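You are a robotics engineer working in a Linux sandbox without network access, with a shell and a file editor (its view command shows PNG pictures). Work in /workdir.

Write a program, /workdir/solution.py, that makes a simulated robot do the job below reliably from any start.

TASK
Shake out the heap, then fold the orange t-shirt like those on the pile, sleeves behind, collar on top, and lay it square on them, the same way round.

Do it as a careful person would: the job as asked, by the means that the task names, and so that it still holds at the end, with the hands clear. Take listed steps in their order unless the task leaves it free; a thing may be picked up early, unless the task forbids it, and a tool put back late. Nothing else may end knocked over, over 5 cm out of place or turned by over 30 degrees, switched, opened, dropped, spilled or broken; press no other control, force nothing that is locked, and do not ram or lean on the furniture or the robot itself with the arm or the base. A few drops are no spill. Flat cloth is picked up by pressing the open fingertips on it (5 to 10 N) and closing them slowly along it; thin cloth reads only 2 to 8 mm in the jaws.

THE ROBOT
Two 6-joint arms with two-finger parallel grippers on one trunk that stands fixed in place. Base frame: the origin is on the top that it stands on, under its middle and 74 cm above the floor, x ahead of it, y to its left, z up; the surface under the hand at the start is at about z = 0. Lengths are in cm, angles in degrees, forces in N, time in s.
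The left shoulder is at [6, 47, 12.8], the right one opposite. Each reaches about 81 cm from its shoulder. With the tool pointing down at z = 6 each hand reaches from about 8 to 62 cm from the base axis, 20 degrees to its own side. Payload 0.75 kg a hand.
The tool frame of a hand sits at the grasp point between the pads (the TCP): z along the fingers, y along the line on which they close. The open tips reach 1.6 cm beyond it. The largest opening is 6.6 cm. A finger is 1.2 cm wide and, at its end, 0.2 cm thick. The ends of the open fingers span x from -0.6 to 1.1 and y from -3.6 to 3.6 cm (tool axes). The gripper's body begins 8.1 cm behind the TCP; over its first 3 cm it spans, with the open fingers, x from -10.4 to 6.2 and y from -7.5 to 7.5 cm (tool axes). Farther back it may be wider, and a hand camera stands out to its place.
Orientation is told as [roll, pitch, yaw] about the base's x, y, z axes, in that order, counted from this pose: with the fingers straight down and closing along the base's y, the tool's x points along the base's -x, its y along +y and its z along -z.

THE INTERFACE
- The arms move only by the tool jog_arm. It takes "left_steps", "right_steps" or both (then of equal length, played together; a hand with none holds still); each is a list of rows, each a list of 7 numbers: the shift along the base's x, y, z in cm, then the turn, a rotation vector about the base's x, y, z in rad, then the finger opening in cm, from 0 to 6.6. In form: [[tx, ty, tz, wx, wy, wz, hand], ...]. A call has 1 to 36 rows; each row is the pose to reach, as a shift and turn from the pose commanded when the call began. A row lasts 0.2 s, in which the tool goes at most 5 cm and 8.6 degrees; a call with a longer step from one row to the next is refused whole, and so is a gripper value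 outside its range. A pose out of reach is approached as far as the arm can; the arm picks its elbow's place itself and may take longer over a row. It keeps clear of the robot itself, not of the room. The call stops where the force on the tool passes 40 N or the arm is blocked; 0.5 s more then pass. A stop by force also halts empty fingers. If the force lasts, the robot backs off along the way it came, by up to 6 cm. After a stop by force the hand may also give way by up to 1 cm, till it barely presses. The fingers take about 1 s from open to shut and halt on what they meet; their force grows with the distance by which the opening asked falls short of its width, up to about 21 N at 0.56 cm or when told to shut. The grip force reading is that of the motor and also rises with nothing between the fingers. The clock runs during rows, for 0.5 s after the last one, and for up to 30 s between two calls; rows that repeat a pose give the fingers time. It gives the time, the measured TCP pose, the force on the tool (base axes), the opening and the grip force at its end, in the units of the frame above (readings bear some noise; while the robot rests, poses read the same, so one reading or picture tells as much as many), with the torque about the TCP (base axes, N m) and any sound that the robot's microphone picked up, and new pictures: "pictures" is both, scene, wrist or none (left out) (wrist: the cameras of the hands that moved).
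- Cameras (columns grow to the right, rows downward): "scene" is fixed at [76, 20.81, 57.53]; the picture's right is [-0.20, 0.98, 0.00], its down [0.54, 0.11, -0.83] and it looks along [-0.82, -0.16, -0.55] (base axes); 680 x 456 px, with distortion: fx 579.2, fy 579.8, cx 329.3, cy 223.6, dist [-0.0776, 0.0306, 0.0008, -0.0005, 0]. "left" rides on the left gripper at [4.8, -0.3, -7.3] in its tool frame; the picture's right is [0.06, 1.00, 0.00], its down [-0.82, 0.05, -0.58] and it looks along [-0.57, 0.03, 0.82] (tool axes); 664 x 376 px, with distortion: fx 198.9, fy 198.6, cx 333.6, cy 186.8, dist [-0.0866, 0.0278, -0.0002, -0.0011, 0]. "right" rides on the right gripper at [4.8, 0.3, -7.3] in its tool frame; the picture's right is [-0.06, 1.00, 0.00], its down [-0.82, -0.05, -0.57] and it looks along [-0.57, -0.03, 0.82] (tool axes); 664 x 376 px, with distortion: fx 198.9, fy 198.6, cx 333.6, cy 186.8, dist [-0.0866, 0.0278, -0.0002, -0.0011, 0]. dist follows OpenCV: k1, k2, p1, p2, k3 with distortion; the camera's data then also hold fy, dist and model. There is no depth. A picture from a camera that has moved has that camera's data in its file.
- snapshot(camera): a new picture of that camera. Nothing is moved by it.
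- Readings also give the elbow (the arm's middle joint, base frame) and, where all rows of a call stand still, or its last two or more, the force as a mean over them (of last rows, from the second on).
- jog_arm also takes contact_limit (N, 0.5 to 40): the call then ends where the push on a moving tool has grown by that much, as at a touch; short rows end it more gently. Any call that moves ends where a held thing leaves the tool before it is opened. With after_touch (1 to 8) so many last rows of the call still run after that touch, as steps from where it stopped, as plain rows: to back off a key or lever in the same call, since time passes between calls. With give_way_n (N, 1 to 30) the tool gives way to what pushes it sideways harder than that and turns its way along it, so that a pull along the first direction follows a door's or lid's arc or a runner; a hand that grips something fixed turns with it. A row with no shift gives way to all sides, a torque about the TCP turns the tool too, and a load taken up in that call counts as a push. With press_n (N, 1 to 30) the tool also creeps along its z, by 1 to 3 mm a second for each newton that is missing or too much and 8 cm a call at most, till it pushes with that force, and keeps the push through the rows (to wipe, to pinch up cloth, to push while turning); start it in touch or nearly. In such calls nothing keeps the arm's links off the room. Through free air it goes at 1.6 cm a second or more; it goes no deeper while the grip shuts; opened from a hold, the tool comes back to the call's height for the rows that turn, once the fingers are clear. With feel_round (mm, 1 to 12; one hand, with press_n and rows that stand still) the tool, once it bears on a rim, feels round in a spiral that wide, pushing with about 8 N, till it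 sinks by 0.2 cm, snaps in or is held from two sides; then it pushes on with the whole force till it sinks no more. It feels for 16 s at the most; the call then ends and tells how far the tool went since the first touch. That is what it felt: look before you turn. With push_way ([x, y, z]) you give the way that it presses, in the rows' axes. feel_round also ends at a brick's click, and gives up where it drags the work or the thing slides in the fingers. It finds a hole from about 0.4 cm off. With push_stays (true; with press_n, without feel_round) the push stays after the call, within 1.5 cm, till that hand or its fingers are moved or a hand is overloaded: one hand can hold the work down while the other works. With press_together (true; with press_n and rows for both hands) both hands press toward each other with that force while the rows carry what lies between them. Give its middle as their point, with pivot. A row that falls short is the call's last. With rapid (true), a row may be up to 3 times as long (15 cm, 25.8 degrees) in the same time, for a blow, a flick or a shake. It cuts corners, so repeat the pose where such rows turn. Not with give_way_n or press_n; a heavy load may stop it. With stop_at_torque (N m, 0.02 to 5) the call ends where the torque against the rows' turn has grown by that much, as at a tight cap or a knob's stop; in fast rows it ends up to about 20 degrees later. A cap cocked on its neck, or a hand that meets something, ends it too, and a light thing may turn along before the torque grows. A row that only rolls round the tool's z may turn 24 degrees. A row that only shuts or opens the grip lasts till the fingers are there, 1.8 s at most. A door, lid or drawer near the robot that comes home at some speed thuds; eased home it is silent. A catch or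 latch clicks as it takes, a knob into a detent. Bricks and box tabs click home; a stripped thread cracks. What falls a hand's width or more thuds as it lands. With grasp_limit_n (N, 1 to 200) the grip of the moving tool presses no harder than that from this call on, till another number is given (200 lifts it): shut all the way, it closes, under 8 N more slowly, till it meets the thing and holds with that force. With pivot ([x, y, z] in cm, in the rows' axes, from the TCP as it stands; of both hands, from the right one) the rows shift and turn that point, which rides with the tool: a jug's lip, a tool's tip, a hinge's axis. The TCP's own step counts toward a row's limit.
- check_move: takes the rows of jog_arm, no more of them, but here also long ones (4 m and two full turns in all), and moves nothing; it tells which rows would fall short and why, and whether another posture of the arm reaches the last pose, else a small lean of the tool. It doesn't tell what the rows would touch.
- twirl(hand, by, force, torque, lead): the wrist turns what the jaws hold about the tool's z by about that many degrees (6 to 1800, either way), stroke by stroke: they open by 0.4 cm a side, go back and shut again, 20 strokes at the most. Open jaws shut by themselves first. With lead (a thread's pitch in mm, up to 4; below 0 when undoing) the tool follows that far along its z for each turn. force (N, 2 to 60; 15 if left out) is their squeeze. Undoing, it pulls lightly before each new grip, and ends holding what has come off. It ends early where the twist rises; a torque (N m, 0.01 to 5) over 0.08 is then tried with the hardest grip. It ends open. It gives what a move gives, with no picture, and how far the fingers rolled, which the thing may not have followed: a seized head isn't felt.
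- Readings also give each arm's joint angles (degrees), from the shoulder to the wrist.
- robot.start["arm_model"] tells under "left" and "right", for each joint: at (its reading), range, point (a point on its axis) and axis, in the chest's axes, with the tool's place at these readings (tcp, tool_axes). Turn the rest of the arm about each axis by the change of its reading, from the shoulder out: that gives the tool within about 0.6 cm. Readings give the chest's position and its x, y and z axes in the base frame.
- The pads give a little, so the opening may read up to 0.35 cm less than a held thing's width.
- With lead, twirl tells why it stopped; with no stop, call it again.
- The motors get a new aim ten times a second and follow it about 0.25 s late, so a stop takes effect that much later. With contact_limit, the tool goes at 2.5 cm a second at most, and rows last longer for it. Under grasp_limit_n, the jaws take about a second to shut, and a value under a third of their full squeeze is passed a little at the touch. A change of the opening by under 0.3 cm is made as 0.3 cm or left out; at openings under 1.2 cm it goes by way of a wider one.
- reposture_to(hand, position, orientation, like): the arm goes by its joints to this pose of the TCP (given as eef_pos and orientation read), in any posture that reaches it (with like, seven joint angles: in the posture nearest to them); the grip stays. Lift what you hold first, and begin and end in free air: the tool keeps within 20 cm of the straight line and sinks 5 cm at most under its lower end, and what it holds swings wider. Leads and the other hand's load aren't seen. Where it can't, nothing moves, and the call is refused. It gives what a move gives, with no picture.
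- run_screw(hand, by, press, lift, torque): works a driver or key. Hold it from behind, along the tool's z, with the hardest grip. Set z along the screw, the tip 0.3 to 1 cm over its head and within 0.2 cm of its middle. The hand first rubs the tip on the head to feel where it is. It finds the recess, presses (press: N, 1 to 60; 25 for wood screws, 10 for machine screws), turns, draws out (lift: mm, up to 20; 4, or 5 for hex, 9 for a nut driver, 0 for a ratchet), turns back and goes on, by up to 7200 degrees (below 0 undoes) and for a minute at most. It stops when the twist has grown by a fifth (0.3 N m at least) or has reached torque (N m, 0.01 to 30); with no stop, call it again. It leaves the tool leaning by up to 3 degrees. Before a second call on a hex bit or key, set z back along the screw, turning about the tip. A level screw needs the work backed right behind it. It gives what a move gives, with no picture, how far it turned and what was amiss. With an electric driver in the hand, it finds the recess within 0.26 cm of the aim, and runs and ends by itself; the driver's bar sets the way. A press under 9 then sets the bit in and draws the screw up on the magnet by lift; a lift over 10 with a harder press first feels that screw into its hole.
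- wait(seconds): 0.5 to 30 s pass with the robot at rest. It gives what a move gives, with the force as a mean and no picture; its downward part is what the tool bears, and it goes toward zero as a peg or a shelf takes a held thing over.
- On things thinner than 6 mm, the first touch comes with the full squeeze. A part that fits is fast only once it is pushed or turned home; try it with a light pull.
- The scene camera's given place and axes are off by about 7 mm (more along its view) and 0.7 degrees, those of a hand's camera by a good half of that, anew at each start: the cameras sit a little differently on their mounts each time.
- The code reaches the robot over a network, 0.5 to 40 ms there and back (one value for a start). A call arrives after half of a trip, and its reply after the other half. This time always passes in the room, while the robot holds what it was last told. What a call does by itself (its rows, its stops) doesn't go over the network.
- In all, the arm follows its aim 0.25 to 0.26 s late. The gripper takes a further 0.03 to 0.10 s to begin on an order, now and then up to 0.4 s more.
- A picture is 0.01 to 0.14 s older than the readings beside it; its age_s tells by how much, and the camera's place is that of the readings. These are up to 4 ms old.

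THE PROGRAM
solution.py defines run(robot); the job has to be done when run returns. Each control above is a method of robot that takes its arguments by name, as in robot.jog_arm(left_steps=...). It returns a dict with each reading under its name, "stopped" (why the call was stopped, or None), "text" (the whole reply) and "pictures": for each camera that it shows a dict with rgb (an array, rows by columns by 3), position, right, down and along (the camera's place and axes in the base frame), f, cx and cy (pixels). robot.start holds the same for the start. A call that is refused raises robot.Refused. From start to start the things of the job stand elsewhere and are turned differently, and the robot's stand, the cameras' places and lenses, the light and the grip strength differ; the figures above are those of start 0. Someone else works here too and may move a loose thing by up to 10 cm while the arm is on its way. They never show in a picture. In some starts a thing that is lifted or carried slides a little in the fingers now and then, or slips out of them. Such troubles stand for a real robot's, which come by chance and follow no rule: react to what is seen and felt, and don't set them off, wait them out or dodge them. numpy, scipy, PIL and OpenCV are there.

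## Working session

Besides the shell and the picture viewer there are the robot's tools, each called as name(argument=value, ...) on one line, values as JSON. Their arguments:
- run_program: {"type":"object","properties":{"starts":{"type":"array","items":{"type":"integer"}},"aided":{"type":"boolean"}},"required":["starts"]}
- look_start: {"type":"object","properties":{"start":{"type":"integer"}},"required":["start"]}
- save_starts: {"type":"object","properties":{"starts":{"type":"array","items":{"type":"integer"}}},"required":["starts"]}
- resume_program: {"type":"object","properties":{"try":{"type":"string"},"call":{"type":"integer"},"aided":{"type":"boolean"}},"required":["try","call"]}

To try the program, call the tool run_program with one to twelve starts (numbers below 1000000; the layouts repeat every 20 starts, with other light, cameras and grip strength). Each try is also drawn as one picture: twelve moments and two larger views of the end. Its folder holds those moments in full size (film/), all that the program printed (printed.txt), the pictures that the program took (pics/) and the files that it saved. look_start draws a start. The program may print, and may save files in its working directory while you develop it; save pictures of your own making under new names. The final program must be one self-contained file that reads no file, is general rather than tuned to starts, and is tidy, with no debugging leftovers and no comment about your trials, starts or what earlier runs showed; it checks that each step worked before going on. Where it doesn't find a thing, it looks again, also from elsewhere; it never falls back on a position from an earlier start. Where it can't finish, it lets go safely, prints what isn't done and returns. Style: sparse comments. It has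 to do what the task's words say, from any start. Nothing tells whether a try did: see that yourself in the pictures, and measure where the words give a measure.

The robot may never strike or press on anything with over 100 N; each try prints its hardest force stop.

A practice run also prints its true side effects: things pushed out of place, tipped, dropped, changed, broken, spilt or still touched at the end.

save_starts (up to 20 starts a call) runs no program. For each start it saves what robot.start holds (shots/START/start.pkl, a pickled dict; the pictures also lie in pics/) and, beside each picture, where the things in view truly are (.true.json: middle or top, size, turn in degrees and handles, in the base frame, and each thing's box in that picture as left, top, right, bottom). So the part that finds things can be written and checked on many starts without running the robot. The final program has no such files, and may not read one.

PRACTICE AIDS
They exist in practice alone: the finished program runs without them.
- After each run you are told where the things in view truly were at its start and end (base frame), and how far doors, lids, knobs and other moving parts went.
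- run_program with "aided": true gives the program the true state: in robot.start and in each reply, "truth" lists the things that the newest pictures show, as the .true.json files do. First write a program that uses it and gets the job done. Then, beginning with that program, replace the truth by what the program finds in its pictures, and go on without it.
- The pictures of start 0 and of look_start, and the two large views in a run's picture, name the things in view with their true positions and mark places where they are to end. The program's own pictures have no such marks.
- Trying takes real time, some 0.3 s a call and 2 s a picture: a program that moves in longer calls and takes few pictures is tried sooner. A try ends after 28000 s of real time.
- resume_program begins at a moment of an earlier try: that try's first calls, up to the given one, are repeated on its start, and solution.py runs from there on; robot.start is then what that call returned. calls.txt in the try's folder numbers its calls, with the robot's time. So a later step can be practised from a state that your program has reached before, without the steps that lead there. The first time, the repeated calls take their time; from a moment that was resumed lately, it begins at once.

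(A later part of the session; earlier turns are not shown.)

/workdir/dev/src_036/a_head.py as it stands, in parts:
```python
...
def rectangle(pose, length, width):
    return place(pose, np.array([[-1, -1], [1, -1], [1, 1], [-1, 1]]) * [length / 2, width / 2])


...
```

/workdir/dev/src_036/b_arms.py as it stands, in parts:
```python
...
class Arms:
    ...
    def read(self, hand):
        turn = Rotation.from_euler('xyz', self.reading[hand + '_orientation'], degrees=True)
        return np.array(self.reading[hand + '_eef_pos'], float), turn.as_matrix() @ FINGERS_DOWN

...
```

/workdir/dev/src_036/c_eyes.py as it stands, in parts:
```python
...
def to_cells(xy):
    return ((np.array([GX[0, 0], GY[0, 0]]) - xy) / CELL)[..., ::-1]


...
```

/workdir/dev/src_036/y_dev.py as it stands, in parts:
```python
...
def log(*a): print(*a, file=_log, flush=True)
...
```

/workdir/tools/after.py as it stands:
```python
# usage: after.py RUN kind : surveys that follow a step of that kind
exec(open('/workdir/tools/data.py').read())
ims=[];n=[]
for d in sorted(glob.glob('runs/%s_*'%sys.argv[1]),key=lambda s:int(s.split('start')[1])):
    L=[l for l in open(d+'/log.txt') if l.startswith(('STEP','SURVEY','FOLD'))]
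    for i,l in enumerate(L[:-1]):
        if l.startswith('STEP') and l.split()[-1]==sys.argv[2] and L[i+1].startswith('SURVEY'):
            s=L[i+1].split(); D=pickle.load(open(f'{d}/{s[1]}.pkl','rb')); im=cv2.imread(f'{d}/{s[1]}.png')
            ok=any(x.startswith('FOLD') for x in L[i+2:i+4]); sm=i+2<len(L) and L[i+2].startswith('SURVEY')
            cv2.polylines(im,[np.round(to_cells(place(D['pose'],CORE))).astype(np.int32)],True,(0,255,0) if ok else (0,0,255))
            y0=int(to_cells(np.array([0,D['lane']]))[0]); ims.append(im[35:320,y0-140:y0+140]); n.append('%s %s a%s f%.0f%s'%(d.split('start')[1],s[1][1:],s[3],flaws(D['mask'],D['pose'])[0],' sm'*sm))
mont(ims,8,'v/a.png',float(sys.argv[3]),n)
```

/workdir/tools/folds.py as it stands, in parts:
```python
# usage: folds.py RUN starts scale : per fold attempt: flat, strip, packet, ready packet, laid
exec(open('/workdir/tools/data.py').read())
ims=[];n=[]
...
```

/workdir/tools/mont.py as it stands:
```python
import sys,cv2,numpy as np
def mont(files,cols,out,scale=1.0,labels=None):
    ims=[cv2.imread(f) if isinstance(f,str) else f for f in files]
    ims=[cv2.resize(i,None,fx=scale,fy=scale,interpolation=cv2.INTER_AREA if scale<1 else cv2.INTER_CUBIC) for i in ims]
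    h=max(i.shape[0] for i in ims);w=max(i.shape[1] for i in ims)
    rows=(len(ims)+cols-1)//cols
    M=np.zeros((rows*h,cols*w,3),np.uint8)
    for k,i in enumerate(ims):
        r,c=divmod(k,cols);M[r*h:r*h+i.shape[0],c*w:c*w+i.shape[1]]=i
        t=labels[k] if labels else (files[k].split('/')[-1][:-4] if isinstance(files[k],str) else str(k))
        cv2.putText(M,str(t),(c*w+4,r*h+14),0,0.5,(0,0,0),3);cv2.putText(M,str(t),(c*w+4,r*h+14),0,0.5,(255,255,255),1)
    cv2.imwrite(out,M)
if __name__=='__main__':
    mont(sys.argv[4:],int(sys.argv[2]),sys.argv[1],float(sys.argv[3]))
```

View /workdir/v/a.png

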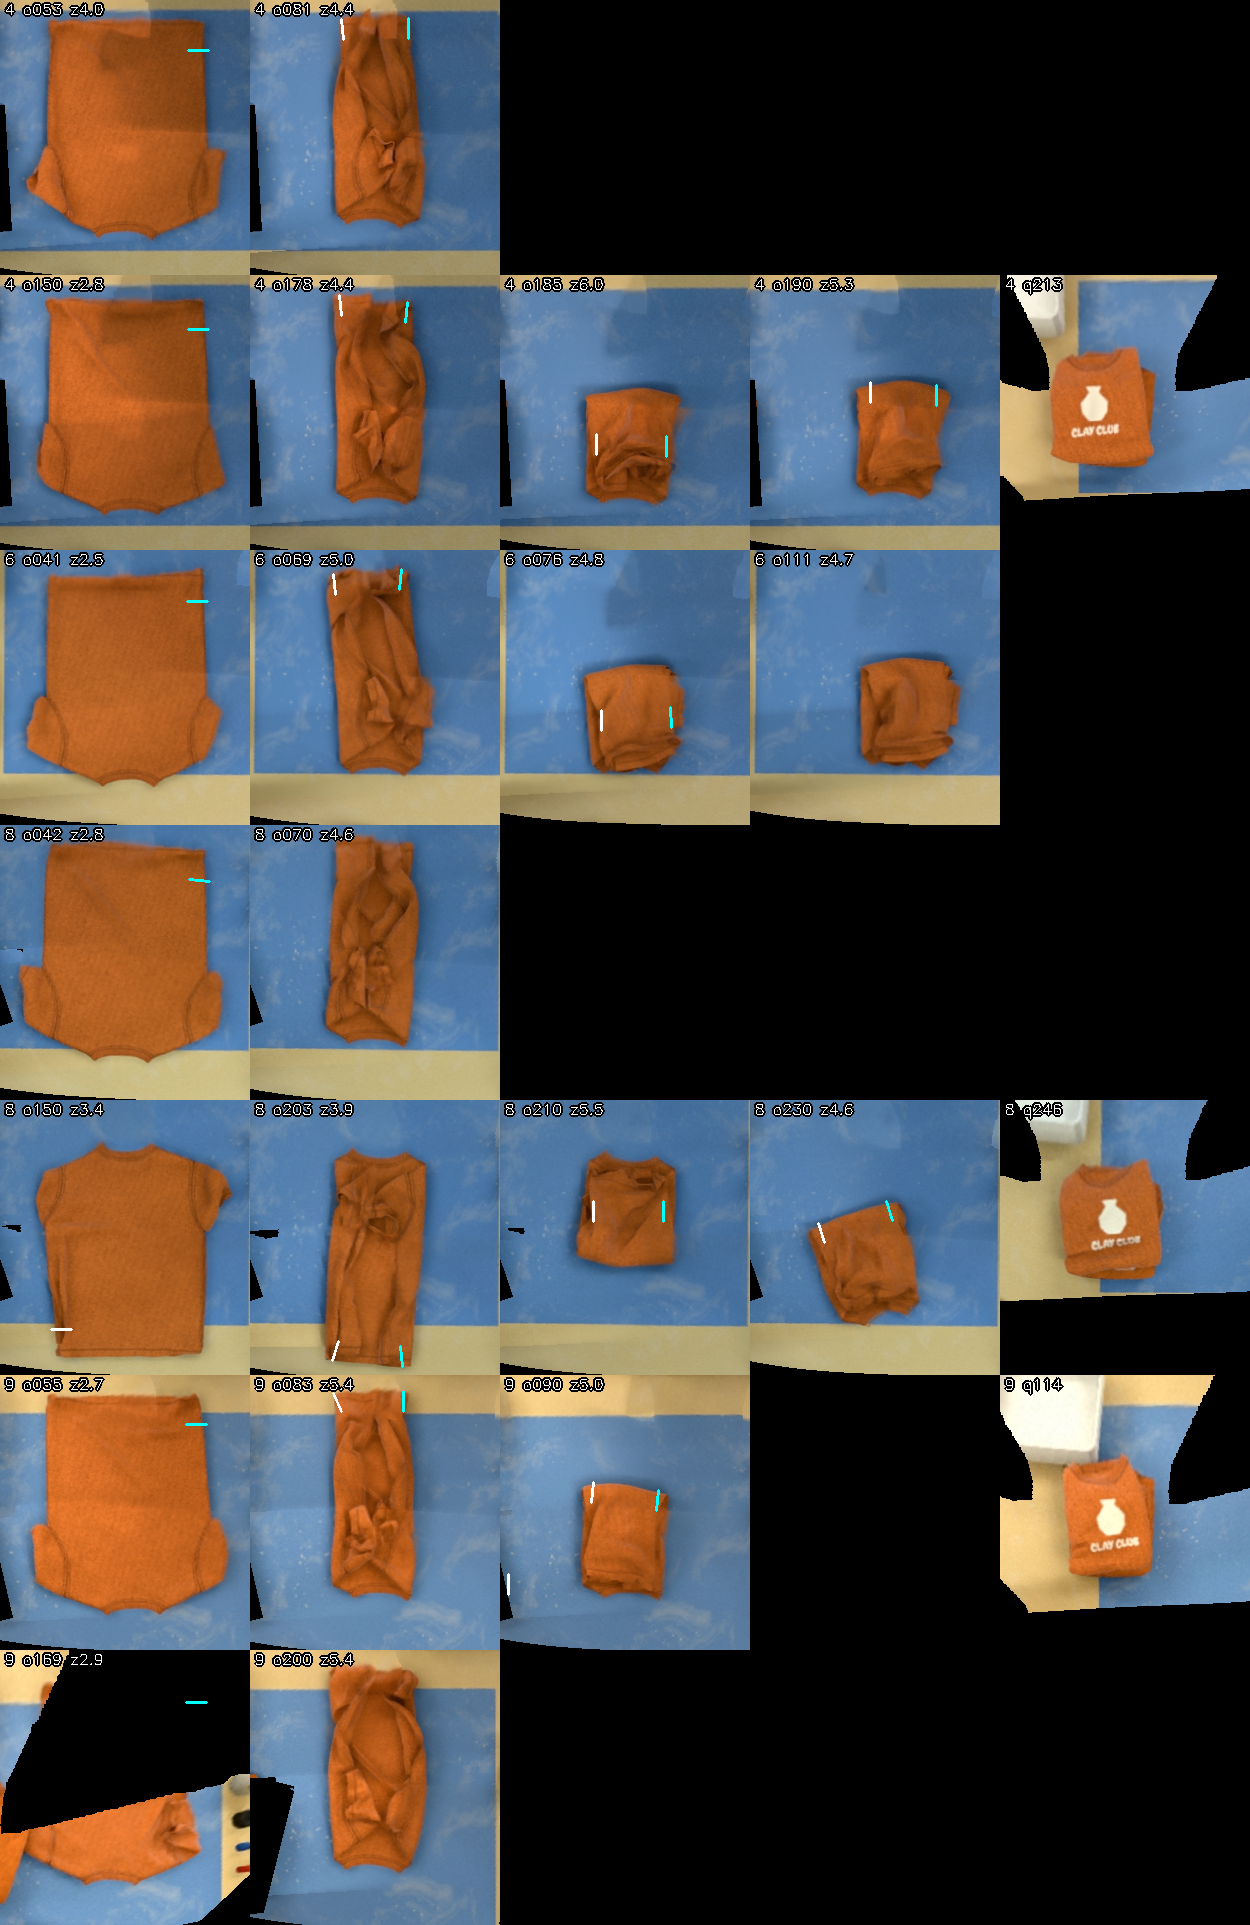

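```bash
cd /workdir && for k in 4 8 9 3 2 7 0 1; do echo "== $k"; grep -E '^(PLACES|PILE|LAID|TROUBLE)' runs/036_start$k/log.txt | awk '/^PLACES/{print;next} /^PILE/{p=$0; if(n>0&&n<4){print;n++};next} /^LAID/{if(!d){print p; n=1; d=1; print substr($0,1,150)}}' | cut -c1-230; done; grep -E 'SURVEY|slide_packet' runs/036_start6/log.txt | sed -n 9,22p | cut -c1-170
```

```text
== 4
PLACES [37.2 -2.5  0.1 48.5 55.5] [ 0.8 -1.  -0.2 -2.1 -0.4  0.8] [-1.1 -0.9  0.2  4.  -0.3  1.3] Block(pose=array([29. , 31.3,  3.1]), length=22.582061767578125, width=18.277807235717773, height=np.float64(3.6147239340964363))
PILE [29.9 18.4 -3.1] [22.6 18.3  3.6] true ([30.3, 17.9, 3.1], -5.0)
LAID None {'name': 'orange t-shirt', 'centre': [30.0, 19.8, 5.7], 'corners': [[43.0, 12.4, 4.3], [40.8, 29.0, 1.9], [21.4, 29.6, 5.7], [21.2, 9.3, 5.6
PILE [ 31.2  19.9 -91.6] [22.6 18.3  3.6] true ([30.3, 17.9, 3.1], -5.0)
PILE [ 28.1  19.9 -87.5] [22.6 18.3  3.6] true ([27.4, 18.0, 3.1], -2.0)
PILE [ 40.6  23.7 -69. ] [22.6 18.3  3.6] true ([40.3, 21.8, 3.1], 16.0)
== 8
PLACES [42.4 -7.5 -0.4 48.3 55.5] [ 0.3 -0.4  0.5 -1.6 -3.4 -1.3] [-0.7 -0.4 -0.1  1.4  0.   0.2] Block(pose=array([32.2, 26.3, 18.8]), length=22.401878356933594, width=18.04558563232422, height=np.float64(3.4546235873799542))
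PILE [32.3 17.2 -2.6] [22.4 18.   3.5] true ([32.2, 16.6, 3.1], -2.0)
LAID None {'name': 'orange t-shirt', 'centre': [32.2, 17.2, 5.7], 'corners': [[45.0, 10.3, 4.4], [41.6, 27.4, 2.8], [22.0, 25.5, 6.1], [23.9, 7.8, 4.9
PILE [33.4 17.8 93.1] [22.4 18.   3.5] true ([32.2, 16.6, 3.1], -2.0)
PILE [22.1 18.6 85. ] [22.4 18.   3.5] true ([20.9, 17.2, 3.1], -6.0)
PILE [ 29.7  15.2 162.6] [22.4 18.   3.5] true ([28.8, 14.1, 3.1], -22.0)
== 9
PLACES [31.7 -7.1 -0.  48.2 55.3] [-0.5  0.2 -0.3  2.8  1.8  3.7] [-0.5 -0.5 -0.6  1.5  2.   2.6] Block(pose=array([24.4, 27.2, 13.1]), length=22.4124813079834, width=18.198022842407227, height=np.float64(3.622123545922441))
PILE [28.3 17.9  0.4] [22.4 18.2  3.6] true ([29.1, 17.2, 3.1], -1.0)
LAID None {'name': 'orange t-shirt', 'centre': [27.9, 18.0, 5.9], 'corners': [[42.0, 14.0, 3.8], [39.6, 26.2, 4.7], [18.1, 24.7, 6.2], [19.7, 10.1, 5.
PILE [ 25.1  17.6 -14.1] [22.4 18.2  3.6] true ([24.0, 15.2, 7.3], -5.0)
PILE [ 25.5  19.2 -14.3] [22.4 18.2  3.6] true ([24.0, 15.2, 7.3], -5.0)
PILE [ 25.3  19.2 -13.9] [22.4 18.2  3.6] true ([24.0, 15.2, 7.3], -5.0)
== 3
PLACES [41.8 -7.8 -0.3 48.4 55.5] [-1.1 -0.9  0.1  1.1 -1.1  1. ] [-0.   0.  -0.1 -1.1  1.5 -0.9] Block(pose=array([31.8, 33. , -6. ]), length=22.63455581665039, width=18.685850143432617, height=np.float64(3.4795395853748636))
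PILE [30.5 16.8 -5.9] [22.6 18.7  3.5] true ([31.2, 16.5, 3.1], -6.0)
LAID None {'name': 'orange t-shirt', 'centre': [30.6, 16.4, 5.6], 'corners': [[42.7, 24.8, 4.9], [21.3, 26.1, 5.8], [20.1, 8.3, 4.8], [42.1, 5.6, 4.6]
PILE [31.3 16.3 85. ] [22.6 18.7  3.5] true ([31.2, 16.5, 3.1], -6.0)
PILE [20.8 17.7 83.5] [22.6 18.7  3.5] true ([21.0, 17.6, 3.1], -5.0)
PILE [23.2 16.2 79.2] [22.6 18.7  3.5] true ([23.2, 16.2, 3.1], -11.0)
== 2
PLACES [42.4 -7.6  0.1 48.1 55.2] [-1.8 -0.3 -0.2  4.2 -1.3  1.2] [ 1.   0.  -0.1 -2.3 -1.5  0.6] Block(pose=array([ 34.5,  35. , -19.2]), length=21.88870620727539, width=18.285518646240234, height=np.float64(3.8528109585405104))
PILE [ 31.1  16.6 -12.4] [21.9 18.3  3.9] true ([31.5, 16.2, 3.1], -13.0)
LAID (array([ 0.5, -0.5]), np.float64(0.5087685784809484), Block(pose=array([ 31.2,  16.5, -15.5]), length=22.137855529785156, width=18.56752395629882
PILE [ 31.1  16.4 -15.6] [22.1 18.6  5.9] true ([31.5, 16.2, 3.1], -13.0)
PILE [ 33.5  25.5 -16.3] [22.1 18.6  5.9] true ([33.6, 25.2, 3.1], -15.0)
PILE [ 35.2  35.  -19.6] [22.1 18.6  5.9] true ([35.2, 34.7, 3.1], -18.0)
== 7
PLACES [37.  -7.3 -0.2 48.3 55.5] [-0.5 -0.2  0.2  2.4 -1.7 -4.3] [-0.2  0.1 -0.1  0.3  0.  -0.7] Block(pose=array([26.1, 34.2, 17.2]), length=21.721784591674805, width=17.964685440063477, height=np.float64(3.8596307360074267))
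PILE [28.8 16.7 -1.8] [21.7 18.   3.9] true ([29.5, 16.1, 3.1], -1.0)
LAID (array([-0.8,  1.8]), np.float64(1.9043061769839618), Block(pose=array([28.3, 17.4,  4.6]), length=21.2668514251709, width=19.18927001953125, hei
PILE [28.3 17.4  4.5] [21.3 19.2  5.9] true ([29.5, 16.1, 3.1], -1.0)
PILE [25.6 26.8 22.3] [21.3 19.2  5.9] true ([26.9, 25.6, 3.1], 16.0)
PILE [24.3 34.  19.2] [21.3 19.2  5.9] true ([25.7, 32.7, 3.0], 10.0)
== 0
PLACES [42.2  2.3  0.3 48.2 55.3] [ 0.3 -0.6  0.2 -1.4 -1.  -0.1] [-0.5  0.1  0.3  0.5 -0.2  0.5] Block(pose=array([33.9, 33.1,  3.5]), length=22.3309326171875, width=18.067703247070312, height=np.float64(3.658892451272408))
PILE [30.8 19.3 -3.2] [22.3 18.1  3.7] true ([31.3, 19.3, 3.1], -3.0)
LAID (array([0.3, 0.3]), np.float64(0.7817833914798822), Block(pose=array([30.9, 18.9,  3.7]), length=21.989181518554688, width=18.9375057220459, heig
PILE [31.1 19.1  0.3] [22.  18.9  5.7] true ([31.3, 19.3, 3.1], -3.0)
PILE [31.7 26.2  0. ] [22.  18.9  5.7] true ([31.8, 26.3, 3.1], -5.0)
PILE [32.7 32.9 -5. ] [22.  18.9  5.7] true ([33.0, 32.9, 3.1], -10.0)
== 1
PLACES [37.3  2.5 -0.1 48.7 55.8] [-1.1 -0.6  0.6  2.6 -1.3 -0.1] [-1.3  0.1 -0.3  1.8  0.8 -3.5] Block(pose=array([ 29.1,  40.4, -13.5]), length=22.325233459472656, width=18.373210906982422, height=np.float64(3.7351044931522335))
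PILE [ 30.4  20.8 -15. ] [22.3 18.4  3.7] true ([30.9, 20.3, 3.1], -15.0)
LAID (array([0. , 0.2]), np.float64(0.24409030729634118), Block(pose=array([ 29.8,  20.9, -13. ]), length=21.416431427001953, width=18.587915420532227
PILE [ 29.8  20.9 -13. ] [21.4 18.6  5.7] true ([30.9, 20.3, 3.1], -15.0)
PILE [29.1 30.9  7.6] [21.4 18.6  5.7] true ([30.1, 30.3, 3.1], 5.0)
PILE [28.5 40.6 -4.9] [21.4 18.6  5.7] true ([29.5, 39.5, 3.1], -8.0)
SURVEY o076 area 360 up 0 [29.2 -2.2  4.8] [21.4 19.2] fill 0.87 (0.26, 4.8)
#78 [slide_packet] t=225.6 r=1578 n=9 l [31.3 -1.3  2.7] [ -1 -27 -93] F[-4  6  2] w3.9 | r [ 30.  -16.2   2.5] [ -2 -26  96] F[ 5  4 -2] w3.95
#79 [slide_packet] t=226.7 r=1586 n=3 l [31.4 -1.3 11. ] [ -2 -26 -92] F[ 0  0 -4] w3.9 | r [ 30.1 -16.4  12.1] [ -2 -26  95] F[ 0  1 -3] w3.95
SURVEY o081 area 359 up 0 [30.7 -6.4 -4.3] [21.4 19.3] fill 0.87 (0.25, 4.6)
#83 [slide_packet] t=238.1 r=1622 n=6 l [30.5 -1.   3. ] [ -1 -27 -89] F[-4  6  1] w3.9 | r [ 30.6 -16.2   2.3] [ -2 -26  99] F[3 3 0] w4.03
#84 [slide_packet] t=239.2 r=1631 n=3 l [30.8 -1.3 11.5] [ -2 -25 -89] F[ 1 -2 -4] w3.9 | r [ 30.8 -16.5  11.9] [ -2 -26  98] F[ 0  0 -2] w4.03
SURVEY o086 area 364 up 0 [30.6 -6.4 -4.8] [21.3 19.6] fill 0.87 (0.26, 4.4)
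#88 [slide_packet] t=250.4 r=1662 n=6 l [30.7 -1.1  2.9] [ -1 -27 -89] F[-3  6  0] w3.9 | r [ 30.7 -16.2   3. ] [ -2 -26  98] F[ 2  3 -3] w3.95
#89 [slide_packet] t=251.5 r=1670 n=3 l [30.7 -1.1 11.4] [ -2 -26 -89] F[ 1  0 -3] w3.9 | r [ 30.5 -16.5  12.3] [ -2 -26  98] F[ 0  1 -3] w3.95
SURVEY o091 area 364 up 0 [30.7 -6.4 -5. ] [21.4 19.7] fill 0.87 (0.26, 4.5)
#93 [slide_packet] t=262.7 r=1706 n=6 l [30.4 -0.8  2.9] [ -1 -27 -90] F[-3  5  1] w3.9 | r [ 30.7 -16.2   2.6] [ -2 -27  99] F[ 2  3 -2] w3.95
#94 [slide_packet] t=263.8 r=1718 n=3 l [30.6 -1.  11.5] [ -2 -26 -89] F[ 0  0 -4] w3.9 | r [ 30.6 -16.4  12.1] [ -2 -26  98] F[ 1  1 -3] w3.95
SURVEY o096 area 364 up 0 [30.6 -6.5 -4.7] [21.3 19.7] fill 0.87 (0.26, 4.3)
#98 [slide_packet] t=275.0 r=1756 n=6 l [30.6 -0.7  3. ] [ -1 -27 -89] F[-3  6  2] w3.98 | r [ 31.  -16.4   2.9] [ -3 -27  99] F[ 1  2 -1] w3.93
```

```bash
cd /workdir && python3 - <<'E'
exec(open('/workdir/tools/data.py').read())
ims=[];n=[]
for k in (4,8,9,3,2,7,0,1):
    d=f'runs/036_start{k}'; P=None
    for l in open(d+'/log.txt'):
        m=re.match(r'#(\d+)',l)
        if m: c=int(m.group(1))
        if l.startswith('PILE'): P=[float(x) for x in re.findall(r'-?\d+\.?\d*',l)]
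        if l.startswith('LAID'):
            im=cv2.imread(f'{d}/q{c:03d}.png'); S=3; im=cv2.resize(im,None,fx=S,fy=S,interpolation=cv2.INTER_CUBIC)
            f=lambda xy: np.round(to_cells(np.array(xy))*S+1).astype(np.int32)
            cv2.polylines(im,[f(rectangle(np.array(P[:3]),P[3],P[4]))],True,(0,255,0))
            if len(P)>=10: cv2.polylines(im,[f(rectangle(np.array([P[6],P[7],P[9]]),22.9,18.9))],True,(255,255,255))
            t=eval(l[l.index("{'name"):])
            for p in t['corners']+[t['neck']]: cv2.circle(im,tuple(map(int,f(p[:2]))),4,(0,0,0),-1)
            u,v=f(P[:2]); ims.append(im[v-240:v+240,u-225:u+225]); n.append(f'{k} h{P[5]}'); break
mont(ims,4,'v/a.png',.85,n)
E
```

```text
(no output)
```

View /workdir/v/a.png

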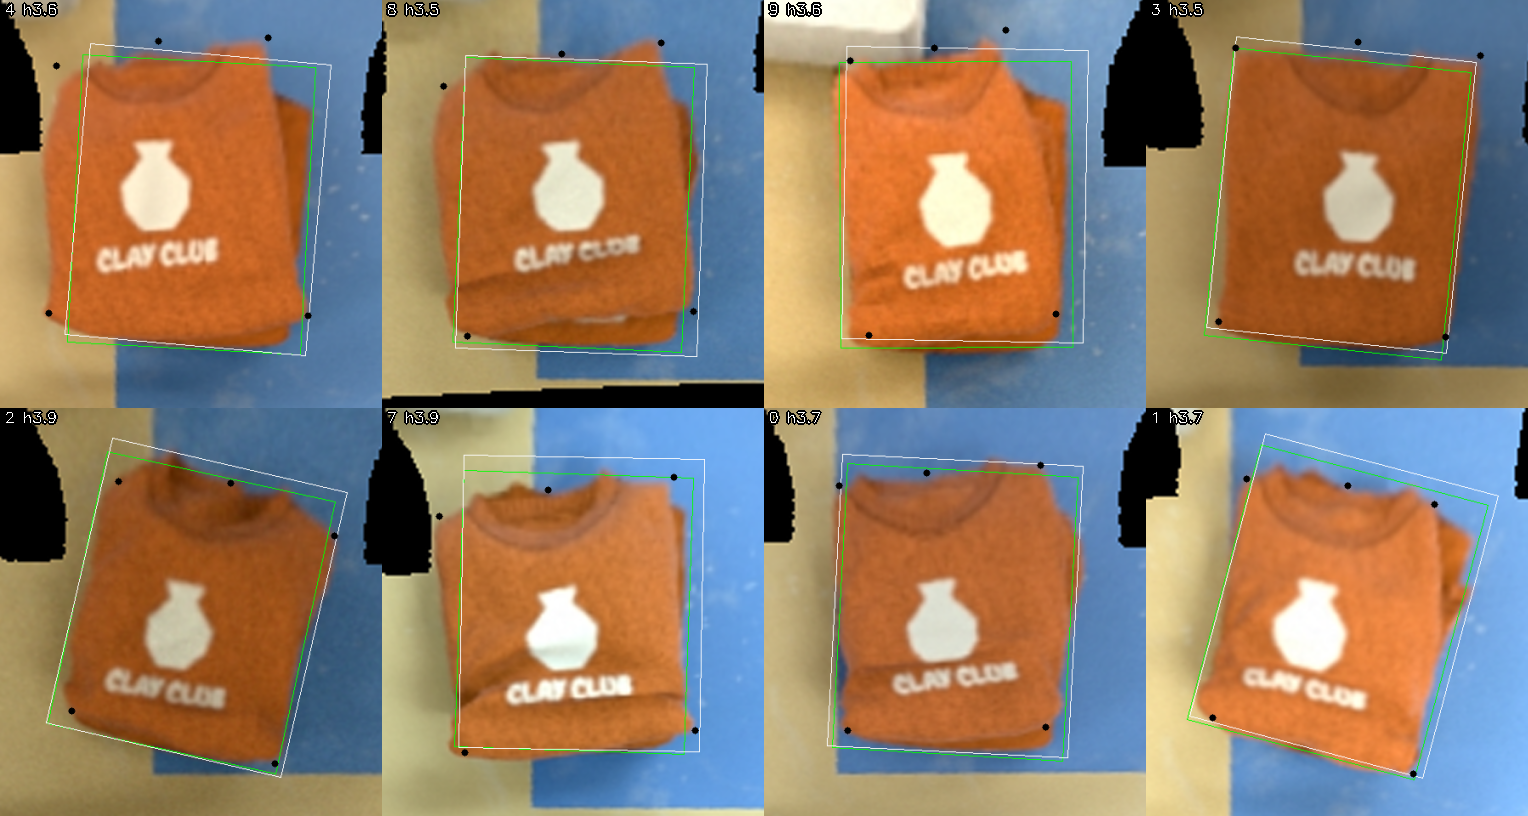

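```bash
cd /workdir && for k in 4 8 9 3 2 7 0 1; do echo "== $k"; grep -B3 -m1 -A5 'lay_on_pile' runs/036_start$k/log.txt | grep -E 'pinch|lay_on|let_go' | tail -5 | sed -E 's/ t=[0-9.]+ r=[0-9]+//' | cut -c1-150; done; echo; tail -8 runs/036_start7/log.txt | cut -c1-200
```

```text
== 4
#207 [pinch] n=2 l [38.5 -0.4  2.6] [ -3 -26 -90] F[-1  1 -3] w0.8 | r [ 37.7 -16.1   3.3] [  0 -26  95] F[ 5  2 -3] w1.04
#208 [lay_on_pile] n=10 l [30.6 -0.6 29.8] [  1 -32 -90] F[ 1 -1 -3] w0.78 | r [ 29.9 -15.3  29.8] [ -4 -31  85] F[ 1  1 -2] w1.03
#209 [lay_on_pile] n=14 l [44.9 25.7 29.9] [ -2 -39 -88] F[-6  1 -4] w0.78 | r [43.6 10.1 28.9] [-22 -64  98] F[0 0 2] w1.03
#210 [lay_on_pile] n=19 l [21.3 27.   6.7] [  1 -28 -91] F[ 5 -1  5] w0.87 | r [22.4 10.7  6.1] [ -4 -29  88] F[5 4 8] w1.16
#211 [let_go] n=7 l [21.4 29.8 17.8] [ -1 -28 -90] F[ 0  0 -2] w3.04 | r [20.2  8.6 15.4] [ -3 -26  88] F[ 0  2 -3] w3.06
== 8
#240 [pinch] n=2 l [35.4  1.2  2.5] [ -1 -25 -74] F[ 2 -2 -4] w0.67 | r [ 40.  -13.1   3.4] [  2 -29 108] F[ 0  0 -4] w0.61
#241 [lay_on_pile] n=10 l [27.5 -1.8 28.9] [  3 -32 -74] F[ 0 -1 -4] w0.68 | r [ 31.5 -15.3  29.6] [ -1 -33 102] F[-1  0 -3] w0.61
#242 [lay_on_pile] n=15 l [46.5 24.9 29.8] [ -2 -40 -89] F[-8  1 -4] w0.67 | r [46.2  9.3 28.2] [-24 -62  94] F[-4 -6 -1] w0.65
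#243 [lay_on_pile] n=19 l [23.2 25.2  6.8] [  0 -29 -93] F[ 6 -1  3] w0.76 | r [25.1  9.8  6.6] [ -3 -31  85] F[6 6 8] w0.72
#244 [let_go] n=7 l [22.9 28.1 17.8] [ -2 -28 -92] F[ 0  0 -4] w2.96 | r [23.1  7.6 16.5] [ -1 -28  85] F[-1 -1 -4] w2.98
== 9
#108 [pinch] n=2 l [39.8 -3.1  3.5] [ -6 -32 -88] F[ 2 -2 -3] w0.74 | r [ 38.1 -15.5   4. ] [ -2 -29  87] F[ 1  0 -4] w1.16
#109 [lay_on_pile] n=10 l [29.6 -2.8 30.6] [ -4 -37 -82] F[ 0  0 -4] w0.72 | r [ 29.8 -14.2  29.8] [ -5 -34  88] F[ 0  2 -4] w1.04
#110 [lay_on_pile] n=16 l [43.4 24.8 31.4] [ -3 -44 -79] F[-5  1 -4] w0.72 | r [43.2 11.6 28.6] [-29 -62 102] F[-5 -8 -3] w1.04
#111 [lay_on_pile] n=19 l [20.5 24.3  7.4] [ -2 -33 -79] F[ 5 -2  4] w0.76 | r [21.  11.1  6.3] [ -3 -30  90] F[4 5 4] w1.04
#112 [let_go] n=7 l [19.7 26.4 18.3] [ -4 -33 -79] F[ 1  0 -3] w2.96 | r [19.8  9.  16.6] [ -2 -28  91] F[ 0  0 -2] w3.04
== 3
#198 [pinch] n=2 l [39.6  0.3  2.7] [ -5 -27 -74] F[ 0  0 -4] w0.97 | r [ 42.  -14.    3.6] [  2 -31  99] F[ 2  2 -3] w0.68
#199 [lay_on_pile] n=10 l [30.8 -2.6 31.8] [ -1 -35 -73] F[-3  6 -4] w0.95 | r [ 33.4 -15.8  32. ] [ -1 -36  96] F[ 1  1 -2] w0.66
#200 [lay_on_pile] n=14 l [46.3 23.3 30.6] [ -4 -41 -87] F[-7  3 -4] w0.77 | r [44.6  8.  31.6] [ -9 -65  81] F[-2 -2  0] w0.66
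#201 [lay_on_pile] n=20 l [22.6 25.   7. ] [ -1 -31 -89] F[ 7 -1  7] w0.86 | r [21.4 10.3  6.9] [  1 -30  77] F[ 2 -2  4] w0.75
#202 [let_go] n=7 l [22.  27.6 18. ] [ -3 -30 -89] F[ 0 -1 -3] w3.06 | r [19.6  8.3 16.7] [  2 -28  78] F[ 1  2 -3] w3.04
== 2
#111 [pinch] n=2 l [40.8 -3.   3.5] [ -8 -31 -95] F[ 1 -2 -2] w0.73 | r [ 37.2 -18.2   3.9] [  4 -30  75] F[ 0  0 -4] w0.82
#112 [lay_on_pile] n=10 l [31.8 -2.2 29.1] [ -5 -36 -91] F[ 2 -2 -2] w0.69 | r [ 28.7 -16.7  29.3] [  2 -35  75] F[ 1  0 -3] w0.82
#113 [lay_on_pile] n=13 l [47.  21.8 30.6] [ -3 -45 -95] F[-7  1 -3] w0.69 | r [44.   5.2 28.2] [ -1 -51  72] F[-5 -8 -3] w0.82
#114 [lay_on_pile] n=18 l [25.  25.6  7.3] [ -4 -33 -92] F[ 5 -2  2] w0.73 | r [22.  10.1  7.1] [  1 -29  72] F[1 2 3] w0.82
#115 [let_go] n=7 l [24.9 27.9 18.9] [ -4 -34 -93] F[ 0  0 -3] w3.0 | r [20.9  7.9 16.9] [  3 -26  73] F[ 0  0 -3] w3.04
== 7
#157 [pinch] n=2 l [40.  -2.7  3.2] [  -4  -31 -104] F[ 7 -6 -2] w0.7 | r [ 37.3 -17.7   3.9] [  2 -29  77] F[ 3  1 -5] w0.83
#158 [lay_on_pile] n=10 l [30.9 -1.6 30.5] [   0  -35 -100] F[ 1  0 -3] w0.7 | r [ 28.8 -16.4  30.2] [  0 -35  76] F[ 1  1 -3] w0.82
#159 [lay_on_pile] n=15 l [43.6 24.2 31. ] [  2 -43 -93] F[ 5 -3  2] w0.68 | r [43.2  8.5 29.6] [ -8 -62  86] F[-2 -3  1] w0.82
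#160 [lay_on_pile] n=18 l [19.9 24.8  7.7] [  0 -32 -91] F[ 6 -3  2] w0.72 | r [20.9  8.7  6.8] [ -1 -30  84] F[5 8 3] w0.89
#161 [let_go] n=7 l [19.2 27.3 19. ] [ -1 -31 -91] F[ 0 -1 -2] w3.02 | r [19.6  6.3 17.2] [  0 -29  84] F[ 0  2 -3] w2.96
== 0
#118 [pinch] n=2 l [38.6  1.4  2.8] [ -3 -27 -90] F[-1 -1 -2] w0.73 | r [ 38.4 -12.8   3.9] [  1 -29  90] F[ 1  1 -4] w1.01
#119 [lay_on_pile] n=10 l [30.1  0.6 28.4] [  2 -33 -86] F[ 1  0 -3] w0.73 | r [ 30.1 -13.1  29.7] [ -1 -35  89] F[ 2  1 -3] w0.84
#120 [lay_on_pile] n=15 l [45.5 26.1 29. ] [ -1 -40 -90] F[-3 -1  0] w0.73 | r [44.1 11.6 28.5] [-17 -68  94] F[-6 -6 -2] w0.8
#121 [lay_on_pile] n=19 l [23.3 27.5  6.8] [  0 -30 -91] F[ 6 -3  6] w0.8 | r [23.5 12.1  7. ] [ -2 -31  84] F[5 9 3] w0.88
#122 [let_go] n=7 l [22.9 30.1 17.8] [ -1 -29 -90] F[ 0 -1 -2] w2.97 | r [21.9  9.8 17.5] [ -1 -29  84] F[ 1  1 -2] w3.01
== 1
#103 [pinch] n=2 l [38.3  2.3  3.2] [ -6 -29 -86] F[ 0 -1 -3] w0.75 | r [ 38.4 -11.6   3.6] [  2 -28  88] F[ 2  2 -3] w1.03
#104 [lay_on_pile] n=10 l [29.3  1.4 29.8] [ -2 -35 -82] F[ 1 -1 -4] w0.73 | r [ 29.6 -11.8  29.8] [  0 -34  86] F[ 1  1 -2] w1.02
#105 [lay_on_pile] n=13 l [46.7 24.7 30.6] [  -2  -44 -100] F[-7  1 -3] w0.73 | r [41.8 10.4 28.9] [  1 -60  69] F[-4 -5 -1] w1.01
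#106 [lay_on_pile] n=18 l [24.6 29.7  7.5] [  0 -33 -99] F[ 6 -2  3] w0.76 | r [20.1 15.9  7.1] [ 12 -28  70] F[-1 -8  2] w1.03
#107 [let_go] n=7 l [24.4 32.  18.8] [  -2  -33 -100] F[ 0  0 -3] w2.96 | r [18.8 13.7 18.2] [ 14 -25  70] F[-1 -7 -2] w3.01

#172 [push_pile] t=492.9 r=2962 n=5 l [22.8 21.3 17.1] [ -4  11 -87] F[ 0  0 -4] w6.6
#173 [look] t=496.0 r=2989 n=13 l [17.  34.3 37.5] [-2 -7 -5] F[ 0  0 -4] w6.6
PILE [24.3 34.  19.2] [21.3 19.2  5.9] true ([25.7, 32.7, 3.0], 10.0)
#174 [put_pile_back] t=497.6 r=3002 n=5 l [27.1 32.1 28.7] [ -3   1 -24] F[0 0 3] w6.6 | r [ 28. -40.  28.] [ 0  0 19] F[ 2 -1  3] w2.96
#175 [look] t=499.1 r=3015 n=5 l [16.7 34.  36.3] [-4 -5 -5] F[-1  1 -4] w6.6
#176 [look] t=501.8 r=3035 n=10 l [25.2 17.3 14. ] [  5 -26  65] F[-1  5 -2] w6.6
#177 [inspect] t=502.9 r=3043 n=3 l [25.3 16.8 23.1] [  6 -27  65] F[ 0  0 -2] w6.6
END {'name': 'orange t-shirt', 'centre': [23.3, 33.6, 5.8], 'corners': [[36.8, 28.0, 4.8], [29.9, 45.5, 4.2], [11.8, 37.8, 6.2], [17.0, 22.7, 5.3]], 'top_z': 8.5, 'own_corners': [[30.5, 39.4, 4.6], [3
```

```bash
cd /workdir
K=13 COLS=8 python3 tools/seq.py '036*' .62; cp v/a.png v/b.png; python3 - <<'E'
import os,cv2,numpy as np
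os.system("K=6 A=15 COLS=8 python3 tools/seq.py '036*' .62"); a=cv2.imread('v/a.png')
os.system("K=8 A=8 B=15 COLS=8 python3 tools/seq.py '036*' .62"); c=cv2.imread('v/a.png')
os.system("K=12 B=6 COLS=8 python3 tools/seq.py '036*' .62"); d=cv2.imread('v/a.png')
cv2.imwrite('v/a.png',np.vstack([cv2.imread('v/b.png'),a,c,d]))
E
grep -B7 'no cloth' runs/036_start4/log.txt | cut -c1-170; grep -B4 'a pose is out' runs/036_start12/log.txt | cut -c1-200; grep -B4 'not folded neatly' runs/036_start12/log.txt | cut -c1-200; sed -n '/^#3[2-9] /p;/^#40 /p' runs/036_start12/log.txt | cut -c1-170
```

```text
#83 [pinch] t=244.9 r=1612 n=8 l [57.4  5.3  1.2] [ -1 -41 -84] F[-4  4  8] w0.0 | r [ 57.7 -10.3   0.9] [ -1 -34  94] F[10  4  7] w0.0
#84 [pinch] t=245.8 r=1618 n=2 l [56.8  5.7  1.2] [ -4 -39 -82] F[-1  1 -1] w0.0 | r [ 56.7 -10.    1.5] [  2 -32  93] F[-3 -2 -2] w0.0
#85 [pinch] t=247.3 r=1626 n=2 l [56.5  5.2  1.3] [ -3 -39 -83] F[ 8 -4 -2] w4.01 | r [ 56.8 -10.    1.5] [  1 -32  93] F[7 3 0] w4.01
#86 [set_down] t=249.1 r=1631 n=6 l [56.3  4.5  1.7] [  1 -40 -86] F[ 2 -1  2] w4.01 | r [ 56.3 -10.4   1.6] [ -3 -32  95] F[1 1 2] w4.01
#87 [pinch] t=258.6 r=1701 n=8 l [56.5  2.6  1.3] [  1 -41 -86] F[-8  6 11] w0.0 | r [56.7 -9.9  0.9] [ -3 -33  95] F[-3 -3 12] w0.0
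#88 [pinch] t=259.5 r=1708 n=2 l [56.5  2.9  2. ] [  0 -39 -85] F[-9  6  0] w0.0 | r [ 56.3 -10.    1.3] [ -1 -32  93] F[-2 -1 -3] w0.0
#89 [pinch] t=261.1 r=1719 n=2 l [56.5  2.9  1.7] [  0 -40 -85] F[ 2 -2  2] w4.01 | r [ 56.4 -10.    1.4] [ -1 -32  94] F[9 4 0] w4.01
TROUBLE Slip('the jaws catch no cloth')
#150 [spread] t=428.0 r=2646 n=26 l [56.6  1.1 43.9] [ 106  -73 -147] F[ 0 -2  2] w0.53 | r [ 57.3 -21.1  44.4] [-41 -72 108] F[-1  1  0] w0.31
      > left hand out of reach, approached as far as the arm can: row 1 (row 1: the arm can't take that pose from this posture; short by 0.7 cm and 5.0 degrees)
#151 [spread] t=428.7 r=2653 n=25 l [56.8  1.1 43.4] [ 105  -73 -145] F[-2  4 -1] w0.53 | r [ 57.5 -21.1  44.4] [-43 -72 109] F[2 1 3] w0.31
      > left hand out of reach, approached as far as the arm can: row 1 (row 1: the arm can't take that pose from this posture; short by 0.6 cm and 5.0 degrees)
TROUBLE Trouble('a pose is out of reach')
#125 [slide_packet] t=360.7 r=2214 n=3 l [35.8 -2.6  9.9] [  -3  -24 -122] F[ 0  0 -3] w3.84 | r [ 25.1 -14.1  11.3] [ -3 -28  63] F[ 0  0 -5] w3.95
#126 [look] t=364.8 r=2226 n=17 l [42.1  3.8 23.9] [ -2 -18  -1] F[ 2 -4  0] w6.58 | r [ 46.1 -23.3  25.1] [-1 -4  3] F[-7 -5 -4] w6.61
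#127 [look] t=367.2 r=2230 n=9 l [25.8  3.8 32.2] [-13  -3   1] F[ 1 -1 -3] w6.58 | r [ 18.5 -23.7  31.7] [ 1 -3  2] F[2 5 3] w6.61
SURVEY o127 area 331 up 0 [30.8 -9.2 12.4] [18.4 20.1] fill 0.90 (0.24, 4.9)
TROUBLE Trouble('the shirt is not folded neatly')
#32 [pinch] t=103.0 r=846 n=8 l [24.6  5.2  1.9] [  1  -3 -20] F[ 0 -2  8] w1.09 | r [49.5 -2.7  1.8] [ -2 -30 112] F[-7 -5  8] w0.5
#33 [pinch] t=104.4 r=860 n=2 l [24.5  6.   3.2] [  4  -1 -20] F[ 0  0 -4] w0.62 | r [49.2 -3.   2.6] [  0 -29 111] F[ 1  0 -1] w0.42
#34 [spread] t=105.5 r=869 n=2 l [24.8  5.6 12.3] [  4  -1 -20] F[ 0  0 -3] w0.62 | r [49.4 -2.8 11.1] [ -4 -29 111] F[ 0 -1 -3] w0.42
#35 [spread] t=108.2 r=891 n=11 l [30.8  2.7 45.8] [  2 -52 -86] F[-5  5 -7] w0.59 | r [ 30.6 -23.   47.8] [ -7 -54  91] F[ 1  1 -2] w0.42
#36 [stretch] t=110.3 r=905 n=8 l [31.2  3.3 45.2] [  2 -52 -86] F[ 6 -7  7] w0.59
#37 [spread] t=111.0 r=910 n=1 l [30.6  2.9 45.2] [  5 -52 -88] F[ 5 -7  8] w0.59 | r [ 29.8 -23.1  46.6] [ -5 -54  91] F[4 2 5] w0.42
#38 [shake] t=113.5 r=927 n=8 l [30.3  3.3 45.8] [  6 -53 -89] F[-4  6 -7] w0.59 | r [ 29.5 -23.1  46.6] [ -6 -55  92] F[-5  0 -4] w0.42
#39 [spread] t=119.4 r=969 n=26 l [56.   3.3  2. ] [ 12 -23 -90] F[-1  2  4] w0.59 | r [ 56.  -22.7   2.7] [ -3 -15  90] F[-9 -3  0] w0.42
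#40 [let_go] t=121.8 r=988 n=7 l [58.5  4.2 11.6] [ 21 -27 -90] F[12 -9  2] w3.0 | r [ 58.3 -23.4  14.1] [ -2 -15  90] F[-6 -2 -2] w3.02
```

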